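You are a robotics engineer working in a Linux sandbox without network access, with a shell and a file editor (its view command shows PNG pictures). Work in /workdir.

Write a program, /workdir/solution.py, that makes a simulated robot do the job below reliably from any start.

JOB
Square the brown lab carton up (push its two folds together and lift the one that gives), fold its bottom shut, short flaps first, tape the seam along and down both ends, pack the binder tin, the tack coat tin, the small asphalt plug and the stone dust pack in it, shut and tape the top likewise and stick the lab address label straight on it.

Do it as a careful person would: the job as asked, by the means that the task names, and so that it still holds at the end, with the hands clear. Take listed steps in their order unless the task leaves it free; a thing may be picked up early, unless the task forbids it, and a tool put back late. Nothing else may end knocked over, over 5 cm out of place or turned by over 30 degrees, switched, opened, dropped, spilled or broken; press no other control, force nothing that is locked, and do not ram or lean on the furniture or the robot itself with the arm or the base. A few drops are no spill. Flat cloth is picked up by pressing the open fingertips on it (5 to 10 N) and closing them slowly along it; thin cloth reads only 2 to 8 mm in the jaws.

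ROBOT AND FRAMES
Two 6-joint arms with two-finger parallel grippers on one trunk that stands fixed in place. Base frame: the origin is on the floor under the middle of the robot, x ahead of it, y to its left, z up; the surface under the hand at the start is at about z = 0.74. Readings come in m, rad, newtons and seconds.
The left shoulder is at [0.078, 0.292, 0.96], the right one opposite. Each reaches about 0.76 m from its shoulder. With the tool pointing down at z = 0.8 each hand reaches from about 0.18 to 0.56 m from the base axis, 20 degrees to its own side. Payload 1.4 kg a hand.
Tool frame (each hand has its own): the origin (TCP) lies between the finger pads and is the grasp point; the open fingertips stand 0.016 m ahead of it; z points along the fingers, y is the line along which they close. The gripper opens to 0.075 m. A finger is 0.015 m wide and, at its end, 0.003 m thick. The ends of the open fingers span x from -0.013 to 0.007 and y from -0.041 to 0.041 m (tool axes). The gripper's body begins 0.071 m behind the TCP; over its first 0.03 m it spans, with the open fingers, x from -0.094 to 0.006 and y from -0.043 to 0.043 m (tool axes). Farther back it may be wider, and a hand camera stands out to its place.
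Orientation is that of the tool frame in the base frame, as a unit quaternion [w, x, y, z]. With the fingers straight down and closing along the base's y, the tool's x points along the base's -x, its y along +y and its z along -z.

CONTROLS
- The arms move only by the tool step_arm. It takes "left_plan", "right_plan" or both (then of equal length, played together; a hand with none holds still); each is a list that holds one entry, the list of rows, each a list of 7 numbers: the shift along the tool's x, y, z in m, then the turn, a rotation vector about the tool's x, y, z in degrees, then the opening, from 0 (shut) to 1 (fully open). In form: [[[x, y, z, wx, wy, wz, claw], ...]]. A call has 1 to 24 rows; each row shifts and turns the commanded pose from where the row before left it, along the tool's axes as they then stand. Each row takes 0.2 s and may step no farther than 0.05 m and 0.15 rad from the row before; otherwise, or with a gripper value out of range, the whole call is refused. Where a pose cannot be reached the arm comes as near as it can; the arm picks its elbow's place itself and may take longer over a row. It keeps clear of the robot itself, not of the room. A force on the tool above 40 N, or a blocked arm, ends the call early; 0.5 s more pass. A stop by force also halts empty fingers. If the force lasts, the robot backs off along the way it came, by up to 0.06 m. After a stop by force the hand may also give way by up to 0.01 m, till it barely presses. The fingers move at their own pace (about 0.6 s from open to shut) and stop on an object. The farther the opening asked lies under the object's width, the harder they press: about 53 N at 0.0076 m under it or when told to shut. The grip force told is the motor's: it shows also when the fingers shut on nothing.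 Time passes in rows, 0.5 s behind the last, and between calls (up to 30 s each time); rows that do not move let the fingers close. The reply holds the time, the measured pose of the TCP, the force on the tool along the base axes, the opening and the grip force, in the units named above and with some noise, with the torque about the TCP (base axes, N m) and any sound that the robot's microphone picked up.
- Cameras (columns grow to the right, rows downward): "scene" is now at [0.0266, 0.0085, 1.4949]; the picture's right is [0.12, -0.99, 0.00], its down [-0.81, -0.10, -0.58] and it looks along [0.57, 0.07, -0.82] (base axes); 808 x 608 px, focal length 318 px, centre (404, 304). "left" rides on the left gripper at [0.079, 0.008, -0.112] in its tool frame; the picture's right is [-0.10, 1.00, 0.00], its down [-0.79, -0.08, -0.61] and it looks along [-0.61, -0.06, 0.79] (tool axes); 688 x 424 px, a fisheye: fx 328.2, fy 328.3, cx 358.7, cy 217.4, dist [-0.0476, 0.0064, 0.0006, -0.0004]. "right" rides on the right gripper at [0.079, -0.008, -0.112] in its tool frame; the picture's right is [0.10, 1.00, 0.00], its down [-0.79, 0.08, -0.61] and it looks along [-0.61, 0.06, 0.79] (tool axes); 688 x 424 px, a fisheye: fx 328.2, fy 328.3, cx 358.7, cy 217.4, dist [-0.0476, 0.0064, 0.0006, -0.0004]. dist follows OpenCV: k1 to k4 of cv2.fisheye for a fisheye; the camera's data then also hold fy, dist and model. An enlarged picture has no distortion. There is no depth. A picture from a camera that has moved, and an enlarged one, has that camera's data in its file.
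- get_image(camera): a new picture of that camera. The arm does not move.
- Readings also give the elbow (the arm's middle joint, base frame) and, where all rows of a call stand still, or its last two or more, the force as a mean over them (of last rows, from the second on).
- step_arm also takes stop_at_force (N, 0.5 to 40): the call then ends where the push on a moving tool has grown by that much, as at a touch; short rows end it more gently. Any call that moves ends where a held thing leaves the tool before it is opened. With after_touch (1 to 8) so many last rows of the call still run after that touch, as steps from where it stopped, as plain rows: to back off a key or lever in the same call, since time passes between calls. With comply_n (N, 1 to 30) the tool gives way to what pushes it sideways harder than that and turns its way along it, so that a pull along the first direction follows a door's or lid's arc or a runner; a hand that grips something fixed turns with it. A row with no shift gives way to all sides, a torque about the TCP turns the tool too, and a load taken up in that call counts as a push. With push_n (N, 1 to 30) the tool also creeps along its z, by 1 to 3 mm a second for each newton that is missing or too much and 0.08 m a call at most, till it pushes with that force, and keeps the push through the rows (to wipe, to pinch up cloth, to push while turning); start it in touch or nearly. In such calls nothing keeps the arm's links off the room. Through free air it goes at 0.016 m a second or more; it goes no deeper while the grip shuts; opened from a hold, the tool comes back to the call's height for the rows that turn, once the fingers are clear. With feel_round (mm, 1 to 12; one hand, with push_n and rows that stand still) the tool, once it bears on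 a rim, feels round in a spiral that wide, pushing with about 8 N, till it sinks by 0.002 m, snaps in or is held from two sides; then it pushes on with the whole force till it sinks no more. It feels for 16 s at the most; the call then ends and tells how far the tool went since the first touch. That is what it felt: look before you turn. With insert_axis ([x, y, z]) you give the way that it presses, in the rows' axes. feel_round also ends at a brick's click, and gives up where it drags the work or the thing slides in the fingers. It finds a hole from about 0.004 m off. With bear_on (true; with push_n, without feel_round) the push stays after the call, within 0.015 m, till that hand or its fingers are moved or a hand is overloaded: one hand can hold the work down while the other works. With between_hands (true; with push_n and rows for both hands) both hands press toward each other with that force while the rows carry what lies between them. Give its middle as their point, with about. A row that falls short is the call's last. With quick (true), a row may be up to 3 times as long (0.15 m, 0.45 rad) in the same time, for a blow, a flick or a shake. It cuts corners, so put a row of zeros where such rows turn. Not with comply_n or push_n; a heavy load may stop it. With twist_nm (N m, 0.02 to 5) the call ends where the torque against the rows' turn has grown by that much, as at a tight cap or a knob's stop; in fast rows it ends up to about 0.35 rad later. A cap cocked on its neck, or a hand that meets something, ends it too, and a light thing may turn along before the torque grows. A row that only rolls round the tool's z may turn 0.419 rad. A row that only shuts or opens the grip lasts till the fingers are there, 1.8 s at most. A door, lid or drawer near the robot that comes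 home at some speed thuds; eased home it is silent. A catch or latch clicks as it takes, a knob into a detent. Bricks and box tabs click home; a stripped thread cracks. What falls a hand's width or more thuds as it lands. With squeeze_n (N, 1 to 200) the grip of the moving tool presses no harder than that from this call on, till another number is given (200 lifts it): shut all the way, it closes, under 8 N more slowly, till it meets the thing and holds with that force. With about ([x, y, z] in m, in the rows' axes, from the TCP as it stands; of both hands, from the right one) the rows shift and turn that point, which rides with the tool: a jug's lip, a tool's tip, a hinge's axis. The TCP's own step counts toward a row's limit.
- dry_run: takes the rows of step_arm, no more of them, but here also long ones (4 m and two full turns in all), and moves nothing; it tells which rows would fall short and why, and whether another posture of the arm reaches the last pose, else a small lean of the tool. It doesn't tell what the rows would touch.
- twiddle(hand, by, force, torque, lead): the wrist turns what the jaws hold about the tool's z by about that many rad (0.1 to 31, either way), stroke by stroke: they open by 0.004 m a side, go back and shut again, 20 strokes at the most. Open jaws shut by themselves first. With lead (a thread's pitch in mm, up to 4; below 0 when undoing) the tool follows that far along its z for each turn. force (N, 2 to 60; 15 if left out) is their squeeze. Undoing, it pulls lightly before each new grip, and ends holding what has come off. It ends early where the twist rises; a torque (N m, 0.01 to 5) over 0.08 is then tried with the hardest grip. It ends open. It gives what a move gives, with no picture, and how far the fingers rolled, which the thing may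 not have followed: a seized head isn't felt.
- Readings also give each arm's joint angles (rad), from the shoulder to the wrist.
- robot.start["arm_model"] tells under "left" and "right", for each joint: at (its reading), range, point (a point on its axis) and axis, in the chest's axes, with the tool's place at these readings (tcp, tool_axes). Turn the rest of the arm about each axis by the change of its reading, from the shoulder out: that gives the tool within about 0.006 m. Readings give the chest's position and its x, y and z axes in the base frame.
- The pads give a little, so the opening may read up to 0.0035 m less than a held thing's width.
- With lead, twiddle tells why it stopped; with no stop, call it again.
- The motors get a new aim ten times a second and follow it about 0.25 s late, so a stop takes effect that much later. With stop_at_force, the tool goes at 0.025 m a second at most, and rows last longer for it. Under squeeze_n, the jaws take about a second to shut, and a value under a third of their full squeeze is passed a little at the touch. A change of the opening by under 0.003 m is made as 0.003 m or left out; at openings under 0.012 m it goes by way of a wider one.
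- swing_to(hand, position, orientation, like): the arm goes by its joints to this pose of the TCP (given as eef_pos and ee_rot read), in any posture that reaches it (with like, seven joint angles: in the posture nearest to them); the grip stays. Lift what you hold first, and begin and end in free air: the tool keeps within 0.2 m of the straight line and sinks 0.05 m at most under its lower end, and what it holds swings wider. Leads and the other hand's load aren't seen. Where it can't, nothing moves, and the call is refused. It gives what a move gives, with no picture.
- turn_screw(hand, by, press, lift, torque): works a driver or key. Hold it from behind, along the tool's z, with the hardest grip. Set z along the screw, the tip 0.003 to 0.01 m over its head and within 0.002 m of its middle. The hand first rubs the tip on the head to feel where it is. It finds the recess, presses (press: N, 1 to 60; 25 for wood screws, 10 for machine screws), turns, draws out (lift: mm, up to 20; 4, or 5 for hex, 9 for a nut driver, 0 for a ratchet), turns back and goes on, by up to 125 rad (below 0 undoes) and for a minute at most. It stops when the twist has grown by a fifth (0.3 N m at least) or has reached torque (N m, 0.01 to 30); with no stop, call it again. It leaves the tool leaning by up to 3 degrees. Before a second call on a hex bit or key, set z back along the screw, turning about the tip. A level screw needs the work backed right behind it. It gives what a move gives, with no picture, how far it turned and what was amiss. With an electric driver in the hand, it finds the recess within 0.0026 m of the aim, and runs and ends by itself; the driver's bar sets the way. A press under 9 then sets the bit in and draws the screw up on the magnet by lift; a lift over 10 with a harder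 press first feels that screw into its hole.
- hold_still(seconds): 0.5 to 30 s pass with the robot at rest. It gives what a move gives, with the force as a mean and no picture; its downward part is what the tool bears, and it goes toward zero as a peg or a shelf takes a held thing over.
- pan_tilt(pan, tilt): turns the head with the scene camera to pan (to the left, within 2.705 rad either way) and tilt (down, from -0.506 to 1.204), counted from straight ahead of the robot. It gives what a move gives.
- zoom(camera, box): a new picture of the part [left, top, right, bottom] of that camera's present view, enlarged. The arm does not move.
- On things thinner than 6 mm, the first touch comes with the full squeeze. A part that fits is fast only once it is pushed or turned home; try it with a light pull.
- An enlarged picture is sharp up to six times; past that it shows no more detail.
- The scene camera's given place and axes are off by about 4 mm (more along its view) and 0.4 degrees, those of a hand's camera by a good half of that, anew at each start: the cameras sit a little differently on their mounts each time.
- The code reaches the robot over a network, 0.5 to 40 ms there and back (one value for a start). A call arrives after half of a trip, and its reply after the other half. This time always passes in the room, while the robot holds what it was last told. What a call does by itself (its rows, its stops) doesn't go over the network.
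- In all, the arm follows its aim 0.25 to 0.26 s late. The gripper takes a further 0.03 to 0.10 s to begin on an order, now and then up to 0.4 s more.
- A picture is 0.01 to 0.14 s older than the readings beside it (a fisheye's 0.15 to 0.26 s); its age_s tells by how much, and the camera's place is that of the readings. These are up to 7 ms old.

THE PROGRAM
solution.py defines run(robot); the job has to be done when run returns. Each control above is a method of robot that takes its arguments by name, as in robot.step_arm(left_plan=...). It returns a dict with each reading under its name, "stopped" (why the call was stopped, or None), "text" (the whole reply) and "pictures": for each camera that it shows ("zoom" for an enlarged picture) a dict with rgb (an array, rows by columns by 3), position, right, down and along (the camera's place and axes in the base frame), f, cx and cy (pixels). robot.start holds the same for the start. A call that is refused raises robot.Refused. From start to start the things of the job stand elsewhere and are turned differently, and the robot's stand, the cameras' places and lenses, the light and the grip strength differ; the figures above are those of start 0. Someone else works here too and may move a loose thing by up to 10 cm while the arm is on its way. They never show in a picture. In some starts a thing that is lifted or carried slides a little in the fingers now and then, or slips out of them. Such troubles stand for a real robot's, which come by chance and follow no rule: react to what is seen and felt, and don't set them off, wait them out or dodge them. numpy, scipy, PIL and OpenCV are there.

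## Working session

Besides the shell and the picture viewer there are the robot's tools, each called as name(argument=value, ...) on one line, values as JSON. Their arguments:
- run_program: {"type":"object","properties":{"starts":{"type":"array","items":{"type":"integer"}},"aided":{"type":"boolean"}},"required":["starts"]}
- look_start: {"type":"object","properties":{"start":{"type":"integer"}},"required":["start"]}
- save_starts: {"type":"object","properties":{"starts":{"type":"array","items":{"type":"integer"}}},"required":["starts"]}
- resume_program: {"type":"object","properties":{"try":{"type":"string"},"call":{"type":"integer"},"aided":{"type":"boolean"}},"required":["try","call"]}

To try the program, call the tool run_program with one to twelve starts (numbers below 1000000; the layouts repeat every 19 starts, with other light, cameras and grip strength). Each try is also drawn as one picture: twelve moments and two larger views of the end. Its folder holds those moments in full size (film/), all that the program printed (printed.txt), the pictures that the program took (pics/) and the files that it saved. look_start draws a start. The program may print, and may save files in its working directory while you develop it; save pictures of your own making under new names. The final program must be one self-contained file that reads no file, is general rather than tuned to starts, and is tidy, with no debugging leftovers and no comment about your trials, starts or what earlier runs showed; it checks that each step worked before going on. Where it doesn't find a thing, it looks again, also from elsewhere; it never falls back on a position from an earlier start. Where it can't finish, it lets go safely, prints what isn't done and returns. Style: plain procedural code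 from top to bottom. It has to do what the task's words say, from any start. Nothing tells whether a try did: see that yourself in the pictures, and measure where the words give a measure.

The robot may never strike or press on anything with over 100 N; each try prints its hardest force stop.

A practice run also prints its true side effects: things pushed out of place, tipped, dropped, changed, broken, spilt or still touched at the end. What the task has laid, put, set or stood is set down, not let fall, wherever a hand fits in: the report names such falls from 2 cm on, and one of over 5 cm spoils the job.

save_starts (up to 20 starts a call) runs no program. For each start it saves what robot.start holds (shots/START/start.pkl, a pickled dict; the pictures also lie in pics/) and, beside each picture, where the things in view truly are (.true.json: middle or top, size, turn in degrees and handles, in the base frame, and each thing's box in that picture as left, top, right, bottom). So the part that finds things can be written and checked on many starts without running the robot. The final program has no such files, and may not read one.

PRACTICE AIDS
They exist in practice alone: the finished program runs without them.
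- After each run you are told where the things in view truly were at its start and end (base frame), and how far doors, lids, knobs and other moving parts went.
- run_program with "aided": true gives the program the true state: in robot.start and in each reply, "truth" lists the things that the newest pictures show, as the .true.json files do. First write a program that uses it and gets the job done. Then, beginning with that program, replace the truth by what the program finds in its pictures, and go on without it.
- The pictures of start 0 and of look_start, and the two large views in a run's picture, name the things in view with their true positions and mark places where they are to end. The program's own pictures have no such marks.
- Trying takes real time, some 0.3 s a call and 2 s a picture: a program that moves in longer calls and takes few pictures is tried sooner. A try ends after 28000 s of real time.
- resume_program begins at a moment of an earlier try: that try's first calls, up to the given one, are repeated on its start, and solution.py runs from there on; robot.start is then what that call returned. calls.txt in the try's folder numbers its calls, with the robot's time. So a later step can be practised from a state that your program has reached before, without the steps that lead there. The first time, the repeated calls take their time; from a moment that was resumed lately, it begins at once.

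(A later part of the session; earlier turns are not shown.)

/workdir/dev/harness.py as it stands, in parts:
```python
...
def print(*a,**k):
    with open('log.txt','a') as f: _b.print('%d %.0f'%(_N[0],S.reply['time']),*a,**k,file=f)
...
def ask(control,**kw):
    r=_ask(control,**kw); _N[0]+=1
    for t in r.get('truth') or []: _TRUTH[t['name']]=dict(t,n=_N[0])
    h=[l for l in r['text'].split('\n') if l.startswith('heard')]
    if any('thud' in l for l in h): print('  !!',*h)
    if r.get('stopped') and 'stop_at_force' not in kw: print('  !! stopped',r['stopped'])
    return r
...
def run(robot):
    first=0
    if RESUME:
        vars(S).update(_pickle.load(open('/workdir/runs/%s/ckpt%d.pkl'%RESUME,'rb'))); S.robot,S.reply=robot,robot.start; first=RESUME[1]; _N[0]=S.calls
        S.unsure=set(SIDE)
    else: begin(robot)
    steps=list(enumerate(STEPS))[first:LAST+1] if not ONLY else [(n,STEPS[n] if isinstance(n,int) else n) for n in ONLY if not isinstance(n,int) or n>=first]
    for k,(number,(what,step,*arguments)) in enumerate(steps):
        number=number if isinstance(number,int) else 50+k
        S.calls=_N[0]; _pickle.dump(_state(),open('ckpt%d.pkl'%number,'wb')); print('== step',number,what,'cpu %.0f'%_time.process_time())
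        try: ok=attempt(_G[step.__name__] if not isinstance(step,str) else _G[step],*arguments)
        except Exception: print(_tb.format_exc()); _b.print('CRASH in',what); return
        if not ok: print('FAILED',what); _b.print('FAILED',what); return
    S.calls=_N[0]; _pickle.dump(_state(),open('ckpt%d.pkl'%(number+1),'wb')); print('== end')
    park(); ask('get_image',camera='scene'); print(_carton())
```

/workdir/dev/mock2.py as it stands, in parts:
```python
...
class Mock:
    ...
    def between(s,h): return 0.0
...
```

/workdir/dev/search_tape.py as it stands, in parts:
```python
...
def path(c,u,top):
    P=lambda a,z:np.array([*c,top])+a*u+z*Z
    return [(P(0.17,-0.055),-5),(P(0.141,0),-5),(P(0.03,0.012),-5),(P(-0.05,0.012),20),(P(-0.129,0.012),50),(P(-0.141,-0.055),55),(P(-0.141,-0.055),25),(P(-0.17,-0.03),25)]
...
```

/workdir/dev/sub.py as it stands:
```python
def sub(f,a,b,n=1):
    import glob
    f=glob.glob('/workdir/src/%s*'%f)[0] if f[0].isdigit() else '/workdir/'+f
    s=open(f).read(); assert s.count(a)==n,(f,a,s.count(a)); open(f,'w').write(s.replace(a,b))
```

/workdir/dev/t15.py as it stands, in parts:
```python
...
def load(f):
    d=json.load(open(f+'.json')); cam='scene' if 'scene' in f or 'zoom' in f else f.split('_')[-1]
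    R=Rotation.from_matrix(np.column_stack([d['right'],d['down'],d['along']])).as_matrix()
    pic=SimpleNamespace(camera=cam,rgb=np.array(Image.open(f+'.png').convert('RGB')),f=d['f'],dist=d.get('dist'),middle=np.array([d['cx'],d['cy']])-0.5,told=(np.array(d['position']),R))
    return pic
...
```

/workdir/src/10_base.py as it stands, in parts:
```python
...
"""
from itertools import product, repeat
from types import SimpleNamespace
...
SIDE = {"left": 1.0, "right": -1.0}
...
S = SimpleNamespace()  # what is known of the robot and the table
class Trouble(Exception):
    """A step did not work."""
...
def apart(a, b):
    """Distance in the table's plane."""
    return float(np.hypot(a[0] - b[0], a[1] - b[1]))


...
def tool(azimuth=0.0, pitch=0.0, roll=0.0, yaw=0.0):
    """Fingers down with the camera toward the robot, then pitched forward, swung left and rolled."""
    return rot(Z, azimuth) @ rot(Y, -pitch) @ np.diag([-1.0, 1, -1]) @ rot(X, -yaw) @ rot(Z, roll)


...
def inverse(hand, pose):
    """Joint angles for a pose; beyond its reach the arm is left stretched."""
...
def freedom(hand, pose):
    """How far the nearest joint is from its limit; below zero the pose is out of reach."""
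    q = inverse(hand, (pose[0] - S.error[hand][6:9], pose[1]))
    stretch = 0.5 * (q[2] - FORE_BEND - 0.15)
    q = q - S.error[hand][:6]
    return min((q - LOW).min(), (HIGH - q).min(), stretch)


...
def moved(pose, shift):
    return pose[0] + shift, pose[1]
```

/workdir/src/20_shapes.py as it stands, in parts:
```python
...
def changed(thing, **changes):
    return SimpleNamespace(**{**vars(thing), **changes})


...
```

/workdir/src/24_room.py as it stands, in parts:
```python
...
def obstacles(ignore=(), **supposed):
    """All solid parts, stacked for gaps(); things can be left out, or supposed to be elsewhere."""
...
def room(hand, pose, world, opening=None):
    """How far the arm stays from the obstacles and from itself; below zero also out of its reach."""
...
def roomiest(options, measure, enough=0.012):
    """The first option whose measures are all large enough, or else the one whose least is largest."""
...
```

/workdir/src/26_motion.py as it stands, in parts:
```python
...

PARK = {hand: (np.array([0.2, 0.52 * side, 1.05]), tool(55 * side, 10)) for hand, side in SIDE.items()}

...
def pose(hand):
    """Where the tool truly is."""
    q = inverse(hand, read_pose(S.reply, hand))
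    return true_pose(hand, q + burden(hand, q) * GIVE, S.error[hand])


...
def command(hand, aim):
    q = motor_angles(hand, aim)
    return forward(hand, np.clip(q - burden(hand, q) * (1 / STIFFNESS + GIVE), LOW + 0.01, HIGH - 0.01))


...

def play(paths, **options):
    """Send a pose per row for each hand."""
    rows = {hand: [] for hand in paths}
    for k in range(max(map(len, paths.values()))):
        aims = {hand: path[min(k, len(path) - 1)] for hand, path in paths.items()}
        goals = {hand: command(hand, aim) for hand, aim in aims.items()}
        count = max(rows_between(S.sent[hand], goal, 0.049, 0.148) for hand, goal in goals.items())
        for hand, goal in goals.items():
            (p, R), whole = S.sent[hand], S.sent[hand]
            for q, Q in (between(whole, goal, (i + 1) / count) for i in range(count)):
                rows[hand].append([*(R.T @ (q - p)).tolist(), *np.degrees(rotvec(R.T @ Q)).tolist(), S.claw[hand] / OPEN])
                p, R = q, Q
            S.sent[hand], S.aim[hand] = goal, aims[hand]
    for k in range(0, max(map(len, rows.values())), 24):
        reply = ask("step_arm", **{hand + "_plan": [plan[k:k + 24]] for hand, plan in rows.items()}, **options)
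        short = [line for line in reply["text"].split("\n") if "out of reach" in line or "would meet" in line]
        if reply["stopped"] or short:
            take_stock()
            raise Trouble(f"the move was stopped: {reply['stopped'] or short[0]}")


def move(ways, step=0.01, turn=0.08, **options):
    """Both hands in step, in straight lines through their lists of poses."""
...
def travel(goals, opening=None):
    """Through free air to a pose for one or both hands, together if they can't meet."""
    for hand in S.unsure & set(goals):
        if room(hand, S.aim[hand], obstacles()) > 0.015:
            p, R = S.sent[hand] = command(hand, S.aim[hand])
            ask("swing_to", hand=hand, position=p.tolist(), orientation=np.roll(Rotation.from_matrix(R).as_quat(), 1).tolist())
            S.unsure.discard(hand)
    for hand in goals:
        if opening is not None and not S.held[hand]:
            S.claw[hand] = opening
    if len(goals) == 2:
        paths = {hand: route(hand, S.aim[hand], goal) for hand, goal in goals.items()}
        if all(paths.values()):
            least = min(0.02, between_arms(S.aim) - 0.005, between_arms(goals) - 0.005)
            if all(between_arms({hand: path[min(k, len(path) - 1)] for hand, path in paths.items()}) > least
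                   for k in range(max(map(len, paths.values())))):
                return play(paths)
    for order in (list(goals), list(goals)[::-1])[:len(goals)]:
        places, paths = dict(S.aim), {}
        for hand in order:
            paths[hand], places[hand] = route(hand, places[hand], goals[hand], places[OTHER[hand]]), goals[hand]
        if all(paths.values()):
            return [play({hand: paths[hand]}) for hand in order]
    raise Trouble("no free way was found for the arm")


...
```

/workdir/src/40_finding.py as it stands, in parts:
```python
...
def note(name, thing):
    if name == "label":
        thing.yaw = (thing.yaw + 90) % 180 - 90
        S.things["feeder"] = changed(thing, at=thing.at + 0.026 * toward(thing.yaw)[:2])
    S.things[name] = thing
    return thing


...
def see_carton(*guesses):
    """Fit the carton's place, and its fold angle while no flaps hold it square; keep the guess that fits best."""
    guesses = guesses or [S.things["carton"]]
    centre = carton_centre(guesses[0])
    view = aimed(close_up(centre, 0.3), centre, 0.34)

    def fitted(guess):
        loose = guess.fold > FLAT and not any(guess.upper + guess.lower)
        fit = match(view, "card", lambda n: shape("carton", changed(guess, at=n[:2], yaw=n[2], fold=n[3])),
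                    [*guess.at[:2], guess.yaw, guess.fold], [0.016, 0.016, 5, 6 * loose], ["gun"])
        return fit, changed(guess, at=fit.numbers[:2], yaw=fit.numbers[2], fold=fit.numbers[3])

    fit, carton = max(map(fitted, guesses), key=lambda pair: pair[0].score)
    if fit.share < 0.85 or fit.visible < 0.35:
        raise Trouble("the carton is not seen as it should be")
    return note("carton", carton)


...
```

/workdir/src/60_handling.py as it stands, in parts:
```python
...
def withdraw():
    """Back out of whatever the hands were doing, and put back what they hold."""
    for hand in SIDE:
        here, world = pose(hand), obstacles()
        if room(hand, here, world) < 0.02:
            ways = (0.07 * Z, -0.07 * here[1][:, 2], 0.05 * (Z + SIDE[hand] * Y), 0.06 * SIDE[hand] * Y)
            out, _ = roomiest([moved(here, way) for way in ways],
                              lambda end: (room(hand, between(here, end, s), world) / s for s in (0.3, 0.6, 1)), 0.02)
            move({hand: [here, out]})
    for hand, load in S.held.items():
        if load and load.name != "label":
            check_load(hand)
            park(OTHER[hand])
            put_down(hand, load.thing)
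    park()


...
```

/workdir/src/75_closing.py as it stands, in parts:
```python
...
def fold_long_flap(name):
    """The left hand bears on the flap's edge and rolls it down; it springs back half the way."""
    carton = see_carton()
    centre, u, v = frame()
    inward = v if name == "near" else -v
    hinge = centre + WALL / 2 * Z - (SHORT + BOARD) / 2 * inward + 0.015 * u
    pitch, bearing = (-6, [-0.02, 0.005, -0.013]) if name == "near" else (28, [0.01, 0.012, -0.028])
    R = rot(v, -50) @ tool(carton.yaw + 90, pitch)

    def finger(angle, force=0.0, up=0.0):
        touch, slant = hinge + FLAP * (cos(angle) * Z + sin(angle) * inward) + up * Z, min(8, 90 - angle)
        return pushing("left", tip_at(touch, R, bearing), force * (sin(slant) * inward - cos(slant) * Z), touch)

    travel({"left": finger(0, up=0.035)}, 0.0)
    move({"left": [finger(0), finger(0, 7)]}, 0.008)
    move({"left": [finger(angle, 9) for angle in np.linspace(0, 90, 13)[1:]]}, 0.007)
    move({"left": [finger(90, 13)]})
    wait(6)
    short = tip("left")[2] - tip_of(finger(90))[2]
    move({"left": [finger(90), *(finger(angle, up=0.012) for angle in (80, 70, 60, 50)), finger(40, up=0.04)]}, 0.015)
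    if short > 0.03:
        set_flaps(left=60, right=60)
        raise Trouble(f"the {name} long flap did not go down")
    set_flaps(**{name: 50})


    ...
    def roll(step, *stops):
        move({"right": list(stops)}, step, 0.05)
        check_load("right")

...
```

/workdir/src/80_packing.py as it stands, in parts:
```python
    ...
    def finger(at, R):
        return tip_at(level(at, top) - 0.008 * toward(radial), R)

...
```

```bash
cd /workdir; cat dev/log.py; for s in 47 20; do echo "--- $s"; python3 dev/log.py 080_start$s 176 400 | cut -c1-260 | head -40; done
```

```text
import sys,re
f=sys.argv[1]; a=int(sys.argv[2]) if len(sys.argv)>2 else 0; b=int(sys.argv[3]) if len(sys.argv)>3 else 10**9; skip=sys.argv[4] if len(sys.argv)>4 else 'zzzz'
for l in open('/workdir/runs/%s/log.txt'%f):
    m=re.match(r'(\d+) ',l)
    if m and not a<=int(m.group(1))<=b or re.search(skip,l): continue
    l=re.sub(r'\[ +','[',re.sub(r' +',' ',l.rstrip())); l=re.sub(r'(?<![\d])0\.(\d)',r'.\1',l); l=re.sub(r'\.(?=[ \]])','',l); l=l.replace(' ]',']').replace(' w .000','').replace(' tip ',' ')
    print(l[:250])
--- 47
176 260 carton on flaps [.389 -.122] -88.2 fold 88.0 share .96 err [2.9 -2.5] 1.7 wall 89 bot -,0,-,0 top -,0,-,-
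176 260 == step 11 fold its bottom shut cpu 22
178 260 seen scene small asphalt plug None share .82 vis .30
179 260 carton on flaps [.389 -.122] -88.3 fold 87.8 share .95 err [2.9 -2.5] 1.5 wall 89 bot -,0,-,0 top -,0,-,-
179 260 choose put the carton (.39 -.12 -90) 145
183 274 fold_s 1625 l [.377 -.023 .882] off [3 -21 12] F [-8 4 -0] r [.388 -.215 .887] off [6 14 8] F [5 3 3] | [.383 -.12 .876] -90.0 wall 89 bot 151,143,0,0 top 1,0,-,-
186 287 fold_s 1628 l [.385 -.055 .96] off [-2 -2 0] F [-0 -1 -1] r [.392 -.193 .958] off [1 -1 -2] F [-1 -0 -2] | [.383 -.12 .876] -90.0 wall 89 bot 91,87,0,0 top 1,0,-,-
188 288 fold_s 1629 l [.384 -.053 1.014] off [-3 -0 4] F [1 0 1] r [.39 -.192 1.011] off [-1 -1 1] F [-4 2 -2] | [.383 -.12 .876] -90.0 wall 89 bot 91,87,0,0 top 1,0,-,-
190 293 carton on flaps [.388 -.122] -89.6 fold 90.0 share .95 err [4.4 -2] .5 wall 89 bot 91,87,0,0 top 1,0,-,-
193 302 fold_l 1650 l [.278 -.148 1.005] off [-3 -16 42] F [-2 -1 7] | [.384 -.121 .876] -90.0 wall 89 bot 91,87,0,0 top -,0,-,1
196 308 fold_l 1651 l [.355 -.146 .928] off [1 -22 66] F [2 -2 12] | [.391 -.12 .876] -89.8 wall 89 bot 91,90,0,90 top -,0,-,-0
198 310 fold_l 1652 l [.355 -.146 .926] off [8 -36 90] F [-1 1 16] | [.391 -.12 .876] -89.8 wall 89 bot 91,90,0,90 top -,0,-,-0
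201 320 fold_l 1655 l [.334 -.149 1.027] off [-0 -0 -3] F [4 -3 1] | [.392 -.12 .876] -89.1 wall 88 bot 91,87,0,53 top -,0,-,-0
203 325 carton on flaps [.395 -.121] -89.6 fold 90.0 share .96 err [2.9 -1] -.4 wall 88 bot 91,87,0,53 top -,0,-,-0
207 335 fold_l 1650 l [.498 -.159 1.001] off [16 -18 63] F [2 -1 7] | [.39 -.119 .876] -89.1 wall 88 bot 91,87,1,53 top 1,-,1,-
210 342 fold_l 1651 l [.423 -.153 .928] off [32 -32 87] F [-1 4 12] | [.379 -.117 .876] -89.8 wall 90 bot 91,90,90,52 top 1,-,0,1
211 344 !! stopped stopped in row 5 (left hand): the arm was blocked; the commanded pose is now the measured one
211 344 !! at [('fold_flaps', 1669), ('fold_long_flap', 1652), ('move', 541)] ('left', array([.432, -.161, .947]), [-.7, .7, .0]) ('right', array([.204, -.523, 1.036]), [.3, .5, -.3])
212 344 fold_flaps: the move was stopped: stopped in row 5 (left hand): the arm was blocked; the commanded pose is now the measured one
215 353 !! at [('withdraw', 1243), ('park', 600), ('travel', 593)] ('left', array([.218, .523, 1.068]), [1.4, .4, 1.8]) ('right', array([.204, -.523, 1.036]), [.4, .4, .5])
216 353 withdraw: the move was stopped: left hand out of reach, approached as far as the arm can: row 2 (row 2: joint 4 at its end (1 is at the shoulder); short by .016 m and .035 rad)
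220 356 see_carton failed namespace(numbers=array([.372, -.108, -90.4 , 90]), score=15412.838702917099, share=.7551709993529535, visible=.9632878285276857) (array([.368, -.106, .876]), np.float64(-91.8098043643048), 'wall 90 bot -,88,-,52 top -,0,-,-
220 356 fold_flaps: the carton is not seen as it should be
222 356 see_carton failed namespace(numbers=array([.372, -.108, -90.4 , 90]), score=15344.167436182499, share=.7548865022621678, visible=.960066343454963) (array([.368, -.106, .876]), np.float64(-91.8098043643048), 'wall 90 bot -,88,-,52 top -,0,-,-'
222 356 fold_flaps: the carton is not seen as it should be
224 356 see_carton failed namespace(numbers=array([.372, -.108, -90.4 , 90]), score=15412.700611650944, share=.755812458284663, visible=.9608637407501914) (array([.368, -.106, .876]), np.float64(-91.8098043643048), 'wall 90 bot -,88,-,52 top -,0,-,-'
224 356 fold_flaps: the carton is not seen as it should be
224 356 FAILED fold its bottom shut
--- 20
177 259 carton on flaps [.374 -.084] -88.0 fold 86.8 share .95 err [2.4 -1.7] 1.0 wall 88 bot -0,0,0,- top 1,0,-0,-
177 259 == step 11 fold its bottom shut cpu 22
179 259 carton on flaps [.374 -.084] -88.0 fold 86.8 share .95 err [3.1 -2.1] .6 wall 88 bot -,0,-,- top -,0,-,-
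179 259 choose put the carton (.39 -.12 -90) 156
179 259 choose carry the carton [(.39 -.12 -90) [0 0]] 17
182 268 carry_ 1553 l [.369 .043 .874] y2 F11 r [.378 -.217 .871] y3 F-12 | [.373 -.086 .877] -88.7 wall 90 bot -0,0,0,0 top 1,0,-,-
184 270 carry_ 1555 l [.392 .008 .888] y-1 F14 r [.389 -.252 .883] y0 F-7 | [.389 -.121 .89] -91.5 wall 91 bot -0,0,0,0 top 1,0,-,-
186 271 carry_ 1556 l [.393 .008 .878] y-1 F9 r [.39 -.252 .873] y0 F-13 | [.391 -.122 .88] -91.7 wall 91 bot -0,0,0,0 top 1,0,-,-
188 274 carry_ 1559 l [.391 .041 .868] y-0 F-1 r [.391 -.283 .873] y-0 F2 | [.39 -.121 .876] -91.2 wall 91 bot -0,0,0,0 top 1,0,-,-
191 278 carton on flaps [.395 -.123] -91.2 fold 90.7 share .95 err [5.1 -1.3] -.0 wall 91 bot -0,0,0,0 top 1,0,-,-
191 278 choose put the carton (.39 -.12 -90) 156
195 291 fold_s 1625 l [.389 -.024 .878] off [2 -22 8] F [-4 2 -0] r [.388 -.217 .885] off [6 13 6] F [3 3 1] | [.388 -.124 .876] -92.6 wall 91 bot 154,145,0,0 top 1,0,-,-
198 303 fold_s 1628 l [.395 -.054 .956] off [-1 -1 -4] F [-4 1 -2] r [.392 -.193 .958] off [-1 -2 -2] F [-2 2 -4] | [.388 -.124 .876] -92.3 wall 91 bot 93,87,0,0 top 1,0,-,-
200 305 fold_s 1629 l [.395 -.053 1.011] off [-1 0 1] F [0 -0 0] r [.392 -.194 1.008] off [-2 -2 -2] F [-5 0 -3] | [.388 -.124 .876] -92.3 wall 91 bot 93,87,0,0 top 1,0,-,-
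202 310 carton on flaps [.393 -.127] -92.2 fold 90.0 share .96 err [4.7 -2.8] .1 wall 91 bot 93,87,0,0 top 1,0,-,-
205 318 fold_l 1650 l [.283 -.148 1.008] off [-3 -15 44] F [-1 -0 9] | [.388 -.124 .876] -92.3 wall 91 bot 93,87,0,0 top -,0,-,0
208 324 fold_l 1651 l [.362 -.151 .927] off [2 -22 64] F [-5 6 11] | [.398 -.125 .876] -91.2 wall 89 bot 93,90,0,90 top -,0,-,-1
210 325 fold_l 1652 l [.362 -.15 .925] off [9 -35 89] F [0 0 15] | [.398 -.125 .876] -91.2 wall 89 bot 93,90,0,90 top -,0,-,-1
213 335 fold_l 1655 l [.339 -.151 1.023] off [0 -0 -6] F [-1 -0 -2] | [.398 -.124 .876] -90.8 wall 89 bot 93,87,0,53 top -,0,-,-1
215 341 carton on flaps [.4 -.127] -91.5 fold 90.0 share .97 err [2.2 -2.4] -.8 wall 89 bot 93,87,0,53 top -,0,-,-1
219 351 fold_l 1650 l [.502 -.168 .998] off [15 -18 60] F [-3 3 5] | [.395 -.124 .876] -91.0 wall 89 bot 93,87,2,53 top 1,-,1,-
222 357 fold_l 1651 l [.428 -.163 .927] off [33 -36 86] F [-0 2 11] | [.381 -.121 .876] -92.4 wall 90 bot 93,90,90,52 top 1,-,0,1
223 359 !! stopped stopped in row 5 (left hand): the arm was blocked; the commanded pose is now the measured one
223 359 !! at [('fold_flaps', 1669), ('fold_long_flap', 1652), ('move', 541)] ('left', array([.436, -.17 , .946]), [.7, .9, 1.3]) ('right', array([.203, -.525, 1.034]), [.5, -.1, .5])
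224 359 fold_flaps: the move was stopped: stopped in row 5 (left hand): the arm was blocked; the commanded pose is now the measured one
229 368 see_carton failed namespace(numbers=array([.372, -.064, -89.35 , 90]), score=15325.692693769932, share=.7363325421565805, visible=.9929260450160772) (array([.369, -.06 , .876]), np.float64(-90.64176981224911), 'wall 91 bot -,88,-,- top -,-,-,
229 368 fold_flaps: the carton is not seen as it should be
230 370 !! at [('attempt', 1911), ('withdraw', 1237), ('move', 541)] ('left', array([.2 , .525, 1.081]), [-1.0, -1.2, -2.7]) ('right', array([.203, -.525, 1.034]), [.1, -1.4, -.9])
231 370 withdraw: the move was stopped: left hand out of reach, approached as far as the arm can: row 2 (row 2: joint 4 at its end (1 is at the shoulder); short by .006 m and .017 rad)
235 373 see_carton failed namespace(numbers=array([.372, -.064, -89.35 , 90]), score=15430.609961688519, share=.7382811384182421, visible=.9915480018373909) (array([.369, -.06 , .876]), np.float64(-90.64176981224911), 'wall 91 bot -,88,-,- top -,-,-,
235 373 fold_flaps: the carton is not seen as it should be
237 373 see_carton failed namespace(numbers=array([.372, -.064, -89.35 , 90]), score=15440.023182988167, share=.7388839184173681, visible=.9896493645689787) (array([.369, -.06 , .876]), np.float64(-90.64176981224911), 'wall 91 bot -,88,-,- top -,-,-,
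237 373 fold_flaps: the carton is not seen as it should be
237 373 FAILED fold its bottom shut
```

```bash
cd /workdir; sed -n 209,222p runs/080_start47/calls.txt | cut -c1-200; echo; sed -n 222,237p runs/080_start20/calls.txt | cut -c1-200
```

```text
209 341.6 s step_arm
210 341.6 s get_image
211 343.8 s step_arm
212 343.8 s get_image
213 346.2 s step_arm
214 351.6 s step_arm
215 352.6 s step_arm
216 352.6 s get_image
217 354.6 s step_arm
218 355.7 s step_arm
219 355.7 s get_image
220 356.3 s zoom
221 356.4 s get_image
222 357.0 s zoom

222 357.1 s get_image
223 359.2 s step_arm
224 359.2 s get_image
225 361.2 s step_arm
226 367.2 s step_arm
227 368.3 s step_arm
228 368.3 s get_image
229 368.8 s zoom
230 369.8 s step_arm
231 369.8 s get_image
232 371.8 s step_arm
233 372.9 s step_arm
234 372.9 s get_image
235 373.3 s zoom
236 373.5 s get_image
237 373.9 s zoom
```

```bash
cd /workdir; cat > /tmp/q.py <<'EOF'
import sys; sys.path.insert(0,'/workdir')
exec(open('/workdir/src/10_base.py').read())
S.error={"left":np.zeros(15),"right":np.zeros(15)}
for z in (1.0,1.05):
  for p in (10,20,30):
    P=(np.array([0.2,0.52,z]),tool(55,p)); print(z,p,inverse('left',P).round(2),round(freedom('left',P),2))
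EOF
python3 /tmp/q.py; cat dev/build.sh
```

```text
1.0 10 [ 1.   -0.03  1.76  1.24 -0.01  0.04] 0.3
1.0 20 [ 1.01 -0.2   1.92  1.07 -0.02  0.04] 0.47
1.0 30 [ 1.01 -0.36  2.08  0.9  -0.03  0.05] 0.64
1.05 10 [ 1.    0.    1.53  1.44 -0.01  0.04] 0.1
1.05 20 [ 1.01 -0.16  1.69  1.26 -0.02  0.04] 0.27
1.05 30 [ 1.01 -0.32  1.85  1.09 -0.03  0.05] 0.45
#!/bin/bash
# build.sh        -> self-contained solution.py
# build.sh dev X  -> the same with dev/harness.py appended (X = python lines to add)
cd /workdir; cat src/[0-9]*.py > solution.py
if [ "$1" = dev ]; then { echo; echo "$2"; cat dev/harness.py; } >> solution.py; fi
python3 -m py_compile solution.py && wc -l solution.py
```

```bash
cd /workdir; cat > /tmp/e.py <<'EOF'
import sys; sys.path.insert(0,'dev')
from sub import sub
sub('26','tool(55 * side, 10))','tool(55 * side, 20))')
sub('26','''    for hand in S.unsure & set(goals):
        if room(hand, S.aim[hand], obstacles()) > 0.015:
            p, R = S.sent[hand] = command(hand, S.aim[hand])
            ask("swing_to", hand=hand, position=p.tolist(), orientation=np.roll(Rotation.from_matrix(R).as_quat(), 1).tolist())
            S.unsure.discard(hand)
    for hand in goals:
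''','''    for hand in goals:
        if hand in S.unsure:
            anchor(hand)
''')
sub('26','''def play(paths, **options):''','''def anchor(hand):
    """Rows are steps from the commanded pose, which a stop leaves unknown; this sets it outright."""
    p, R = command(hand, S.aim[hand])
    with suppress(S.robot.Refused):
        ask("swing_to", hand=hand, position=p.tolist(), orientation=np.roll(Rotation.from_matrix(R).as_quat(), 1).tolist())
        S.sent[hand] = p, R
        S.unsure.discard(hand)


def play(paths, **options):''')
sub('10','from itertools import product, repeat','from contextlib import suppress\nfrom itertools import product, repeat')
sub('60','''        here, world = pose(hand), obstacles()
        if room(hand, here, world) < 0.02:
            ways = (0.07 * Z, -0.07 * here[1][:, 2], 0.05 * (Z + SIDE[hand] * Y), 0.06 * SIDE[hand] * Y)
            out, _ = roomiest([moved(here, way) for way in ways],
                              lambda end: (room(hand, between(here, end, s), world) / s for s in (0.3, 0.6, 1)), 0.02)
            move({hand: [here, out]})
''','''        here, world = pose(hand), obstacles()
        free = room(hand, here, world)
        if free < 0.02 and apart(here[0], PARK[hand][0]) > 0.05:
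            ways = (0.08 * Z, -0.08 * here[1][:, 2], 0.05 * (Z + SIDE[hand] * Y), 0.06 * SIDE[hand] * Y)
            out, _ = roomiest([moved(here, way) for way in ways],
                              lambda end: (room(hand, between(here, end, s), world) - free for s in (0.3, 0.6, 1)), -0.004)
            move({hand: [here, out]})
''')
sub('75','finger(90, 13)','finger(90, 10)')
sub('40','''    fit, carton = max(map(fitted, guesses), key=lambda pair: pair[0].score)
    if fit.share < 0.85 or fit.visible < 0.35:
        raise Trouble("the carton is not seen as it should be")
    return note("carton", carton)
''','''    left, right, near, far = guesses[0].upper
    half_done = [changed(guesses[0], upper=upper) for upper in ((60, 60, near, far), (left, right, near, 25), (left, right, near, 45))]
    for options in (guesses, half_done):
        fit, carton = max(map(fitted, options), key=lambda pair: pair[0].score)
        if fit.share > 0.85 and fit.visible > 0.35:
            return note("carton", carton)
    raise Trouble("the carton is not seen as it should be")
''')
EOF
python3 /tmp/e.py; cat dev/sub.py; dev/build.sh dev "LAST=13; TRACE=('tape_seam','hold_long_flaps','carry_carton'); RESUME=('080_start47',11)"; python3 dev/mock2.py -q 9 2>&1 | tail -5
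```

```text
def sub(f,a,b,n=1):
    import glob
    f=glob.glob('/workdir/src/%s*'%f)[0] if f[0].isdigit() else '/workdir/'+f
    s=open(f).read(); assert s.count(a)==n,(f,a,s.count(a)); open(f,'w').write(s.replace(a,b))
2061 solution.py
== 9: t=957 calls=400 pics=86 cpu=12.4 
```

```bash
cd /workdir; python3 - <<'EOF'
import sys; sys.path.insert(0,'dev')
from sub import sub
sub('dev/harness.py','''    if RESUME:
''','''    global RESUME
    if isinstance(RESUME,list):
        def _when(r):
            n=_pickle.load(open('/workdir/runs/%s/ckpt%d.pkl'%r,'rb'))['calls']
            return next(float(l.split()[1]) for l in open('/workdir/runs/%s/calls.txt'%r[0]) if l.split()[0]==str(n))
        RESUME=min(RESUME,key=lambda r:abs(_when(r)-robot.start['time']))
    if RESUME:
''')
EOF
head -3 runs/080_start47/calls.txt; dev/build.sh dev "LAST=13; TRACE=('tape_seam','hold_long_flaps','carry_carton'); RESUME=[('080_start47',11),('080_start20',11),('080_start40',11),('080_start52',11)]"
```

```text
1 1.2 s pan_tilt
2 1.9 s swing_to
3 2.6 s swing_to
2067 solution.py
```

resume_program(try="080_start47", call=176, aided=true)

```text
start 47: the program ran to its end; ended at 644 s after 239 calls; force stops 0; side effects: lc gun is still touched; picture: runs/081_start47/film.png
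truly, at the start (base frame, m): binder tin middle [0.692, 0.063, 0.758], turned -178.0 degrees; brown lab carton inside top [0.415, 0.135, 0.828], turned -90.0 degrees; tack coat tin middle [0.658, -0.103, 0.758], turned 163.0 degrees; small asphalt plug middle [0.718, -0.337, 0.759], turned -10.0 degrees; stone dust pack middle [0.635, 0.306, 0.757], turned -151.0 degrees; lab address label middle [0.455, 0.38, 0.815], turned -90.0 degrees; brown lab carton left bottom flap middle [0.37, 0.175, 0.749], turned to 0.0 degrees (shut 90.0, open 0.0); brown lab carton front bottom flap middle [0.366, 0.135, 0.742], turned to 0.0 degrees (shut 90.0, open 0.0); brown lab carton back bottom flap middle [0.366, -0.035, 0.752], turned to 0.0 degrees (shut 90.0, open 0.0); brown lab carton left wall middle [0.46, 0.175, 0.749], turned to 2.0 degrees (shut 90.0, open 0.0); brown lab carton back wall middle [0.46, -0.035, 0.752], turned to 178.0 degrees (shut 90.0, open 0.0); brown lab carton left top flap middle [0.55, 0.175, 0.749], turned to 0.0 degrees (shut 90.0, open 0.0); label feeder middle [0.481, 0.38, 0.777], turned -90.0 degrees; brown lab carton front top flap middle [0.554, 0.135, 0.742], turned to 0.0 degrees (shut 90.0, open 0.0); brown lab carton back top flap middle [0.554, -0.035, 0.752], turned to 0.0 degrees (shut 90.0, open 0.0); red tape gun middle [0.466, -0.271, 0.769], turned 10.0 degrees
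truly, at the end (base frame, m): brown lab carton middle [0.302, -0.121, 0.876], turned -88.0 degrees; binder tin middle [0.692, 0.063, 0.758], turned -178.0 degrees; brown lab carton inside top [0.389, -0.118, 0.921], turned -88.0 degrees; tack coat tin middle [0.658, -0.103, 0.758], turned 163.0 degrees; small asphalt plug middle [0.718, -0.337, 0.759], turned -10.0 degrees; stone dust pack middle [0.635, 0.306, 0.757], turned -151.0 degrees; lab address label middle [0.455, 0.38, 0.815], turned -90.0 degrees; red tape gun middle [0.381, 0.172, 0.991], turned -87.0 degrees; brown lab carton left bottom flap middle [0.385, -0.037, 0.921], turned to 92.5 degrees (shut 90.0, open 0.0); brown lab carton back bottom flap middle [0.433, -0.123, 0.927], turned to 90.2 degrees (shut 90.0, open 0.0); brown lab carton front bottom flap middle [0.345, -0.119, 0.927], turned to 90.3 degrees (shut 90.0, open 0.0); brown lab carton back wall middle [0.476, -0.121, 0.876], turned to 92.1 degrees (shut 90.0, open 0.0); brown lab carton left wall middle [0.385, 0.006, 0.876], turned to 87.9 degrees (shut 90.0, open 0.0); brown lab carton right bottom flap middle [0.393, -0.205, 0.923], turned to 90.6 degrees (shut 90.0, open 0.0); brown lab carton right wall middle [0.393, -0.248, 0.876], turned to 87.9 degrees (shut 90.0, open 0.0); brown lab carton left top flap middle [0.385, 0.006, 0.787], turned to -0.2 degrees (shut 90.0, open 0.0)
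truly, parts that move: brown lab carton left bottom flap turns from 90 (shut) to 0 (open) degrees: 0 at the start, 0 to 153.8 on the way, 92.5 at the end; brown lab carton front bottom flap turns from 90 (shut) to 0 (open) degrees: 0 at the start, 0 to 90.4 on the way, 90.3 at the end; brown lab carton back bottom flap turns from 90 (shut) to 0 (open) degrees: 0 at the start, 0 to 90.3 on the way, 90.2 at the end; brown lab carton left wall turns from 90 (shut) to 0 (open) degrees: 2 at the start, 2 to 135 on the way, 87.9 at the end; brown lab carton back wall turns from 90 (shut) to 0 (open) degrees: 178 at the start, 45 to 178 on the way, 92.1 at the end; brown lab carton left top flap turns from 90 (shut) to 0 (open) degrees: 0 at the start, -1 to 2.5 on the way, -0.2 at the end; brown lab carton front top flap turns from 90 (shut) to 0 (open) degrees: 0 at the start, -3 to 1.3 on the way, 0.1 at the end; brown lab carton back top flap turns from 90 (shut) to 0 (open) degrees: 0 at the start, -1.9 to 2.2 on the way, -0.1 at the end
FAILED tape its bottom
```

```bash
cd /workdir; python3 dev/log.py 081_start47 205 500 | cut -c1-250 | head -70
```

```text
205 342 fold_flaps: the move was stopped: stopped in row 2 (left hand): the arm was blocked; the commanded pose is now the measured one
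211 352 carton on flaps [.373 -.116] -87.9 fold 90.0 share .93 err [4.3 -1.9] -.1 wall 89 bot -,88,-,52 top -,-,-,-
211 352 choose put the carton (.39 -.12 -90) 145
212 352 carton on flaps [.373 -.116] -88.1 fold 90.0 share .93 err [4.3 -1.9] -.2 wall 89 bot -,88,-,52 top -,-,-,-
220 381 == step 12 tape its bottom cpu 4
224 387 seen scene gun err [3.1 3.4] 2.0 share .99 vis 1.00
226 387 carton on flaps [.315 -.129] -95.9 fold 90.0 share .86 err [7.7 -2.8] -1.0 wall 88 bot -,89,48,53 top -,-,-,-
226 387 choose put the carton (.39 -.12 -90) 145
226 387 choose carry the carton [(.39 -.12 -90) [0 0]] 19
230 397 carry_ 1564 l [.328 .002 .875] y-11 F12 r [.3 -.261 .87] y-10 F-11 | [.307 -.125 .874] -94.6 wall 88 bot 93,89,48,53 top -0,-,-1,1
232 399 carry_ 1566 l [.392 .01 .885] y-2 F12 r [.391 -.251 .881] y0 F-12 | [.385 -.118 .885] -88.5 wall 88 bot 93,89,48,53 top -0,-,-1,1
234 400 carry_ 1567 l [.393 .01 .88] y-1 F10 r [.392 -.251 .876] y-0 F-12 | [.386 -.118 .879] -88.5 wall 88 bot 93,89,48,53 top -0,-,-1,-
236 403 carry_ 1570 l [.395 .043 .87] y0 F-1 r [.395 -.281 .873] y-0 F4 | [.386 -.118 .876] -88.5 wall 88 bot 93,89,48,53 top -0,-,-1,-
239 408 carton on flaps [.392 -.118] -88.3 fold 90.0 share .93 err [6.7 .3] .2 wall 88 bot 93,89,48,53 top -0,-,-1,-
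239 408 choose put the carton (.39 -.12 -90) 145
242 413 seen right gun err [1.1 -4.9] 1.0 share .99 vis .56
244 414 tape_s 1713 r [.334 -.635 .78] off [2 -0 4] F [1 0 1] w .050 | [.386 -.118 .876] -88.8 wall 88 bot -,89,-,- top -,-,-,-
246 416 tape_s 1713 r [.334 -.634 .759] off [1 1 3] F [0 0 1] w .050 | [.386 -.118 .876] -88.8 wall 88 bot -,89,-,- top -,-,-,-
248 417 tape_s 1713 r [.332 -.634 .754] off [1 3 1] F [-3 8 0] w .050 | [.386 -.118 .876] -88.8 wall 88 bot -,-,-,- top -,-,-,-
250 417 tape_s 1713 r [.334 -.636 .756] off [2 2 1] F [-2 2 1] w .050 | [.386 -.118 .876] -88.8 wall 88 bot -,-,-,- top -,-,-,-
252 419 tape_s 1713 r [.333 -.636 .756] off [2 1 1] F [1 -2 0] w .022 | [.386 -.118 .876] -88.8 wall 88 bot -,-,-,- top -,-,-,-
254 420 regauge [.001 0 -1.02] .99
256 422 tape_s 1715 r [.336 -.634 .792] off [2 1 -4] F [-0 1 -5] w .022 gun [.367 -.583 .806] y35.0 t1 | [.386 -.118 .876] -88.8 wall 88 bot -,89,-,- top -,-,-,-
259 429 hold_l 1703 l [.394 -.06 .969] off [3 -2 3] F [1 -0 0] w .075 | [.387 -.118 .876] -88.7 wall 88 bot 93,89,51,58 top -0,-,-,-
261 431 hold_l 1703 l [.389 -.054 .948] off [17 -23 36] F [-3 1 6] w .074 | [.386 -.118 .876] -88.2 wall 88 bot 93,89,70,72 top -0,-,-,1
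263 433 hold_l 1703 l [.386 -.052 .93] off [24 -35 51] F [2 -3 11] w .074 | [.386 -.118 .876] -88.8 wall 88 bot 93,90,90,88 top -0,-,-,1
265 434 hold_l 1703 l [.386 -.052 .928] off [30 -43 71] F [0 -0 18] w .074 | [.386 -.118 .876] -88.8 wall 88 bot 93,90,90,90 top -0,-,-,1
267 435 hold_l 1703 l [.384 -.051 .925] off [39 -55 83] F [2 -2 21] w .074 | [.386 -.118 .876] -88.8 wall 88 bot 93,90,90,90 top -0,-,-,1
268 435 carton on flaps [.392 -.118] -88.3 fold 90.0 share .97 err [6.2 .3] .5 wall 88 bot 93,90,90,90 top -0,-,-0,1
268 435 choose tape the left wall 85 33
271 442 regauge [.004 0 -2.64] .97
273 445 tape_s 1735 r [.414 -.309 1.067] off [3 -23 11] F [-2 -3 -3] w .022 gun [.397 -.322 1.015] y52.0 t94 | [.386 -.118 .876] -88.8 wall 88 bot 93,90,90,90 top -0,-,-0,1
275 450 tape_s 1736 r [.413 -.295 1.145] off [-0 0 5] F [1 -1 -2] w .022 gun [.398 -.303 1.093] y57.0 t95 | [.386 -.117 .876] -88.8 wall 88 bot 93,90,90,90 top -0,-,-0,1 rip
277 451 tape_s 1737 r [.413 -.284 1.146] off [-0 -0 6] F [0 -2 -6] w .022 gun [.397 -.294 1.091] y52.0 t94 | [.386 -.117 .876] -88.8 wall 88 bot 93,90,90,90 top -0,-,-0,1 rip
279 455 tape_s 1738 r [.41 -.285 1.125] off [13 2 80] F [-2 0 2] w .022 gun [.392 -.294 1.078] y63.0 t93 | [.386 -.117 .876] -88.8 wall 88 bot 93,91,90,90 top -0,-,-0,1 riprip
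281 459 tape_s 1739 r [.409 -.189 1.127] off [15 4 86] F [0 -3 5] w .022 gun [.392 -.198 1.077] y62.0 t93 | [.386 -.117 .876] -88.8 wall 88 bot 93,91,90,90 top -0,-,-0,1 : ripriprip, rip
283 463 tape_s 1743 l [.388 -.008 .987] off [-1 0 -4] F [-1 -0 -3] w .075 | [.386 -.117 .876] -88.8 wall 88 bot 93,91,90,90 top -0,-,-0,1 : riprip, riprip
287 473 tape_s 1745 r [.404 .009 1.125] off [0 -7 37] F [-2 -5 2] w .022 gun [.388 -.032 1.087] y-82.0 t93 | [.387 -.117 .876] -88.7 wall 88 bot 93,91,90,90 top -0,-,-0,0 , ripriprip, rip
290 479 tape_s 1746 r [.4 .176 .996] off [0 -1 23] F [2 7 -1] w .022 gun [.387 .119 1.006] y-87.0 t91 | [.387 -.117 .876] -88.7 wall 88 bot 93,91,90,90 top -0,-,1,0 : riprip, riprip
292 482 tape_s 1747 r [.399 .221 .985] off [0 -1 9] F [-3 -12 -3] w .022 gun [.385 .163 .989] y-87.0 t92 | [.387 -.12 .876] -88.8 wall 88 bot 93,-,90,90 top -0,-,1,0 : rip, ripriprip
294 483 tape_s 1748 r [.4 .227 .98] off [2 -1 8] F [-3 -12 -2] w .022 gun [.386 .171 .99] y-87.0 t91 | [.387 -.12 .876] -88.8 wall 88 bot 93,-,90,90 top -0,-,-,0 : rip, ripriprip
296 490 !! at [('attempt', 1916), ('tape_seam', 1752), ('move', 551)] ('left', array([.415, -.068, .928]), [1.9, -3.7, 9.4]) ('right', array([.4 , .227, .981]), [-1.3, -3.9, -3.5])
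297 490 tape_seam: the move was stopped: left hand out of reach, approached as far as the arm can: row 15 (row 15: the arm would meet the other arm; short by .006 m and .017 rad)
298 491 !! at [('attempt', 1922), ('withdraw', 1248), ('move', 551)] ('left', array([.415, -.068, .928]), [2.1, -2.9, 9.3]) ('right', array([.4 , .227, .981]), [-.7, -4.6, -3.1])
299 491 withdraw: the move was stopped: left hand out of reach, approached as far as the arm can: row 2 (row 2: the arm would meet the other arm; short by .011 m and .0 rad)
300 492 !! at [('attempt', 1922), ('withdraw', 1248), ('move', 551)] ('left', array([.412, -.064, .928]), [-5.2, 3.7, 3.9]) ('right', array([.4 , .227, .981]), [-.7, -5.2, -3.8])
301 492 withdraw: the move was stopped: left hand out of reach, approached as far as the arm can: row 3 (row 3: the arm would meet the other arm; short by .007 m and .0 rad)
302 493 !! at [('attempt', 1922), ('withdraw', 1248), ('move', 551)] ('left', array([.412, -.064, .928]), [-2.0, -.4, 5.0]) ('right', array([.4 , .227, .981]), [-1.1, -4.4, -4.0])
303 493 withdraw: the move was stopped: left hand out of reach, approached as far as the arm can: row 2 (row 2: the arm would meet the other arm; short by .01 m and .0 rad)
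311 511 seen scene gun None share .50 vis .00
314 515 seen left gun None share .50 vis .00
317 520 seen left gun None share .50 vis .00
320 526 seen left gun None share .50 vis .00
324 534 seen right gun err [39.3 28.8] 16.0 share .83 vis .77
327 537 carton on flaps [.388 -.115] -87.8 fold 90.0 share .96 err [4.7 .4] .0 wall 88 bot -,90,90,90 top -,1,-0,-
327 537 choose put the carton (.39 -.12 -90) 145
330 542 seen right gun err [21 4.3] 3.9 share .92 vis .69
330 542 tape_seam: the gun is no longer where it was
341 560 seen scene gun err [2.2 2.8] 1.5 share .99 vis 1.00
342 560 seen scene gun err [1.8 2.8] 1.5 share .99 vis 1.00
344 560 carton on flaps [.388 -.115] -87.8 fold 90.0 share .96 err [6.2 -.1] .0 wall 88 bot -,90,-,90 top -,1,-,-
344 560 choose put the carton (.39 -.12 -90) 145
347 565 seen right gun err [.7 -4.6] 1.0 share .99 vis .54
349 567 tape_s 1713 r [.342 -.628 .779] off [1 1 3] F [-0 1 1] w .050 | [.382 -.115 .876] -87.8 wall 88 bot -,90,-,- top -,1,-,- eard: ripripsnap
351 568 tape_s 1713 r [.342 -.628 .758] off [1 1 2] F [-4 6 2] w .050 | [.382 -.115 .876] -87.8 wall 88 bot -,90,-,- top -,-,-,- eard: ripripsnap
353 569 tape_s 1713 r [.342 -.629 .756] off [2 1 2] F [4 -7 -1] w .050 | [.382 -.115 .876] -87.8 wall 88 bot -,-,-,- top -,-,-,- eard: ripripsnap
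355 571 tape_s 1713 r [.342 -.629 .754] off [2 1 0] F [1 -0 -0] w .022 | [.382 -.115 .876] -87.8 wall 88 bot -,-,-,- top -,-,-,- eard: ripripsnap
357 572 regauge [.004 0 .78] .99
359 574 tape_s 1715 r [.345 -.627 .793] off [1 0 -3] F [-2 2 -4] w .022 gun [.375 -.577 .808] y35.0 t0 | [.382 -.115 .876] -87.8 wall 88 bot -,90,-,- top -,-,-,- eard: ripripsnap
362 580 hold_l 1703 l [.386 -.055 .962] off [-0 -1 -3] F [4 -3 1] w .075 | [.383 -.115 .876] -88.2 wall 88 bot 93,90,90,90 top -0,-,-,- eard: ripripsnap
```

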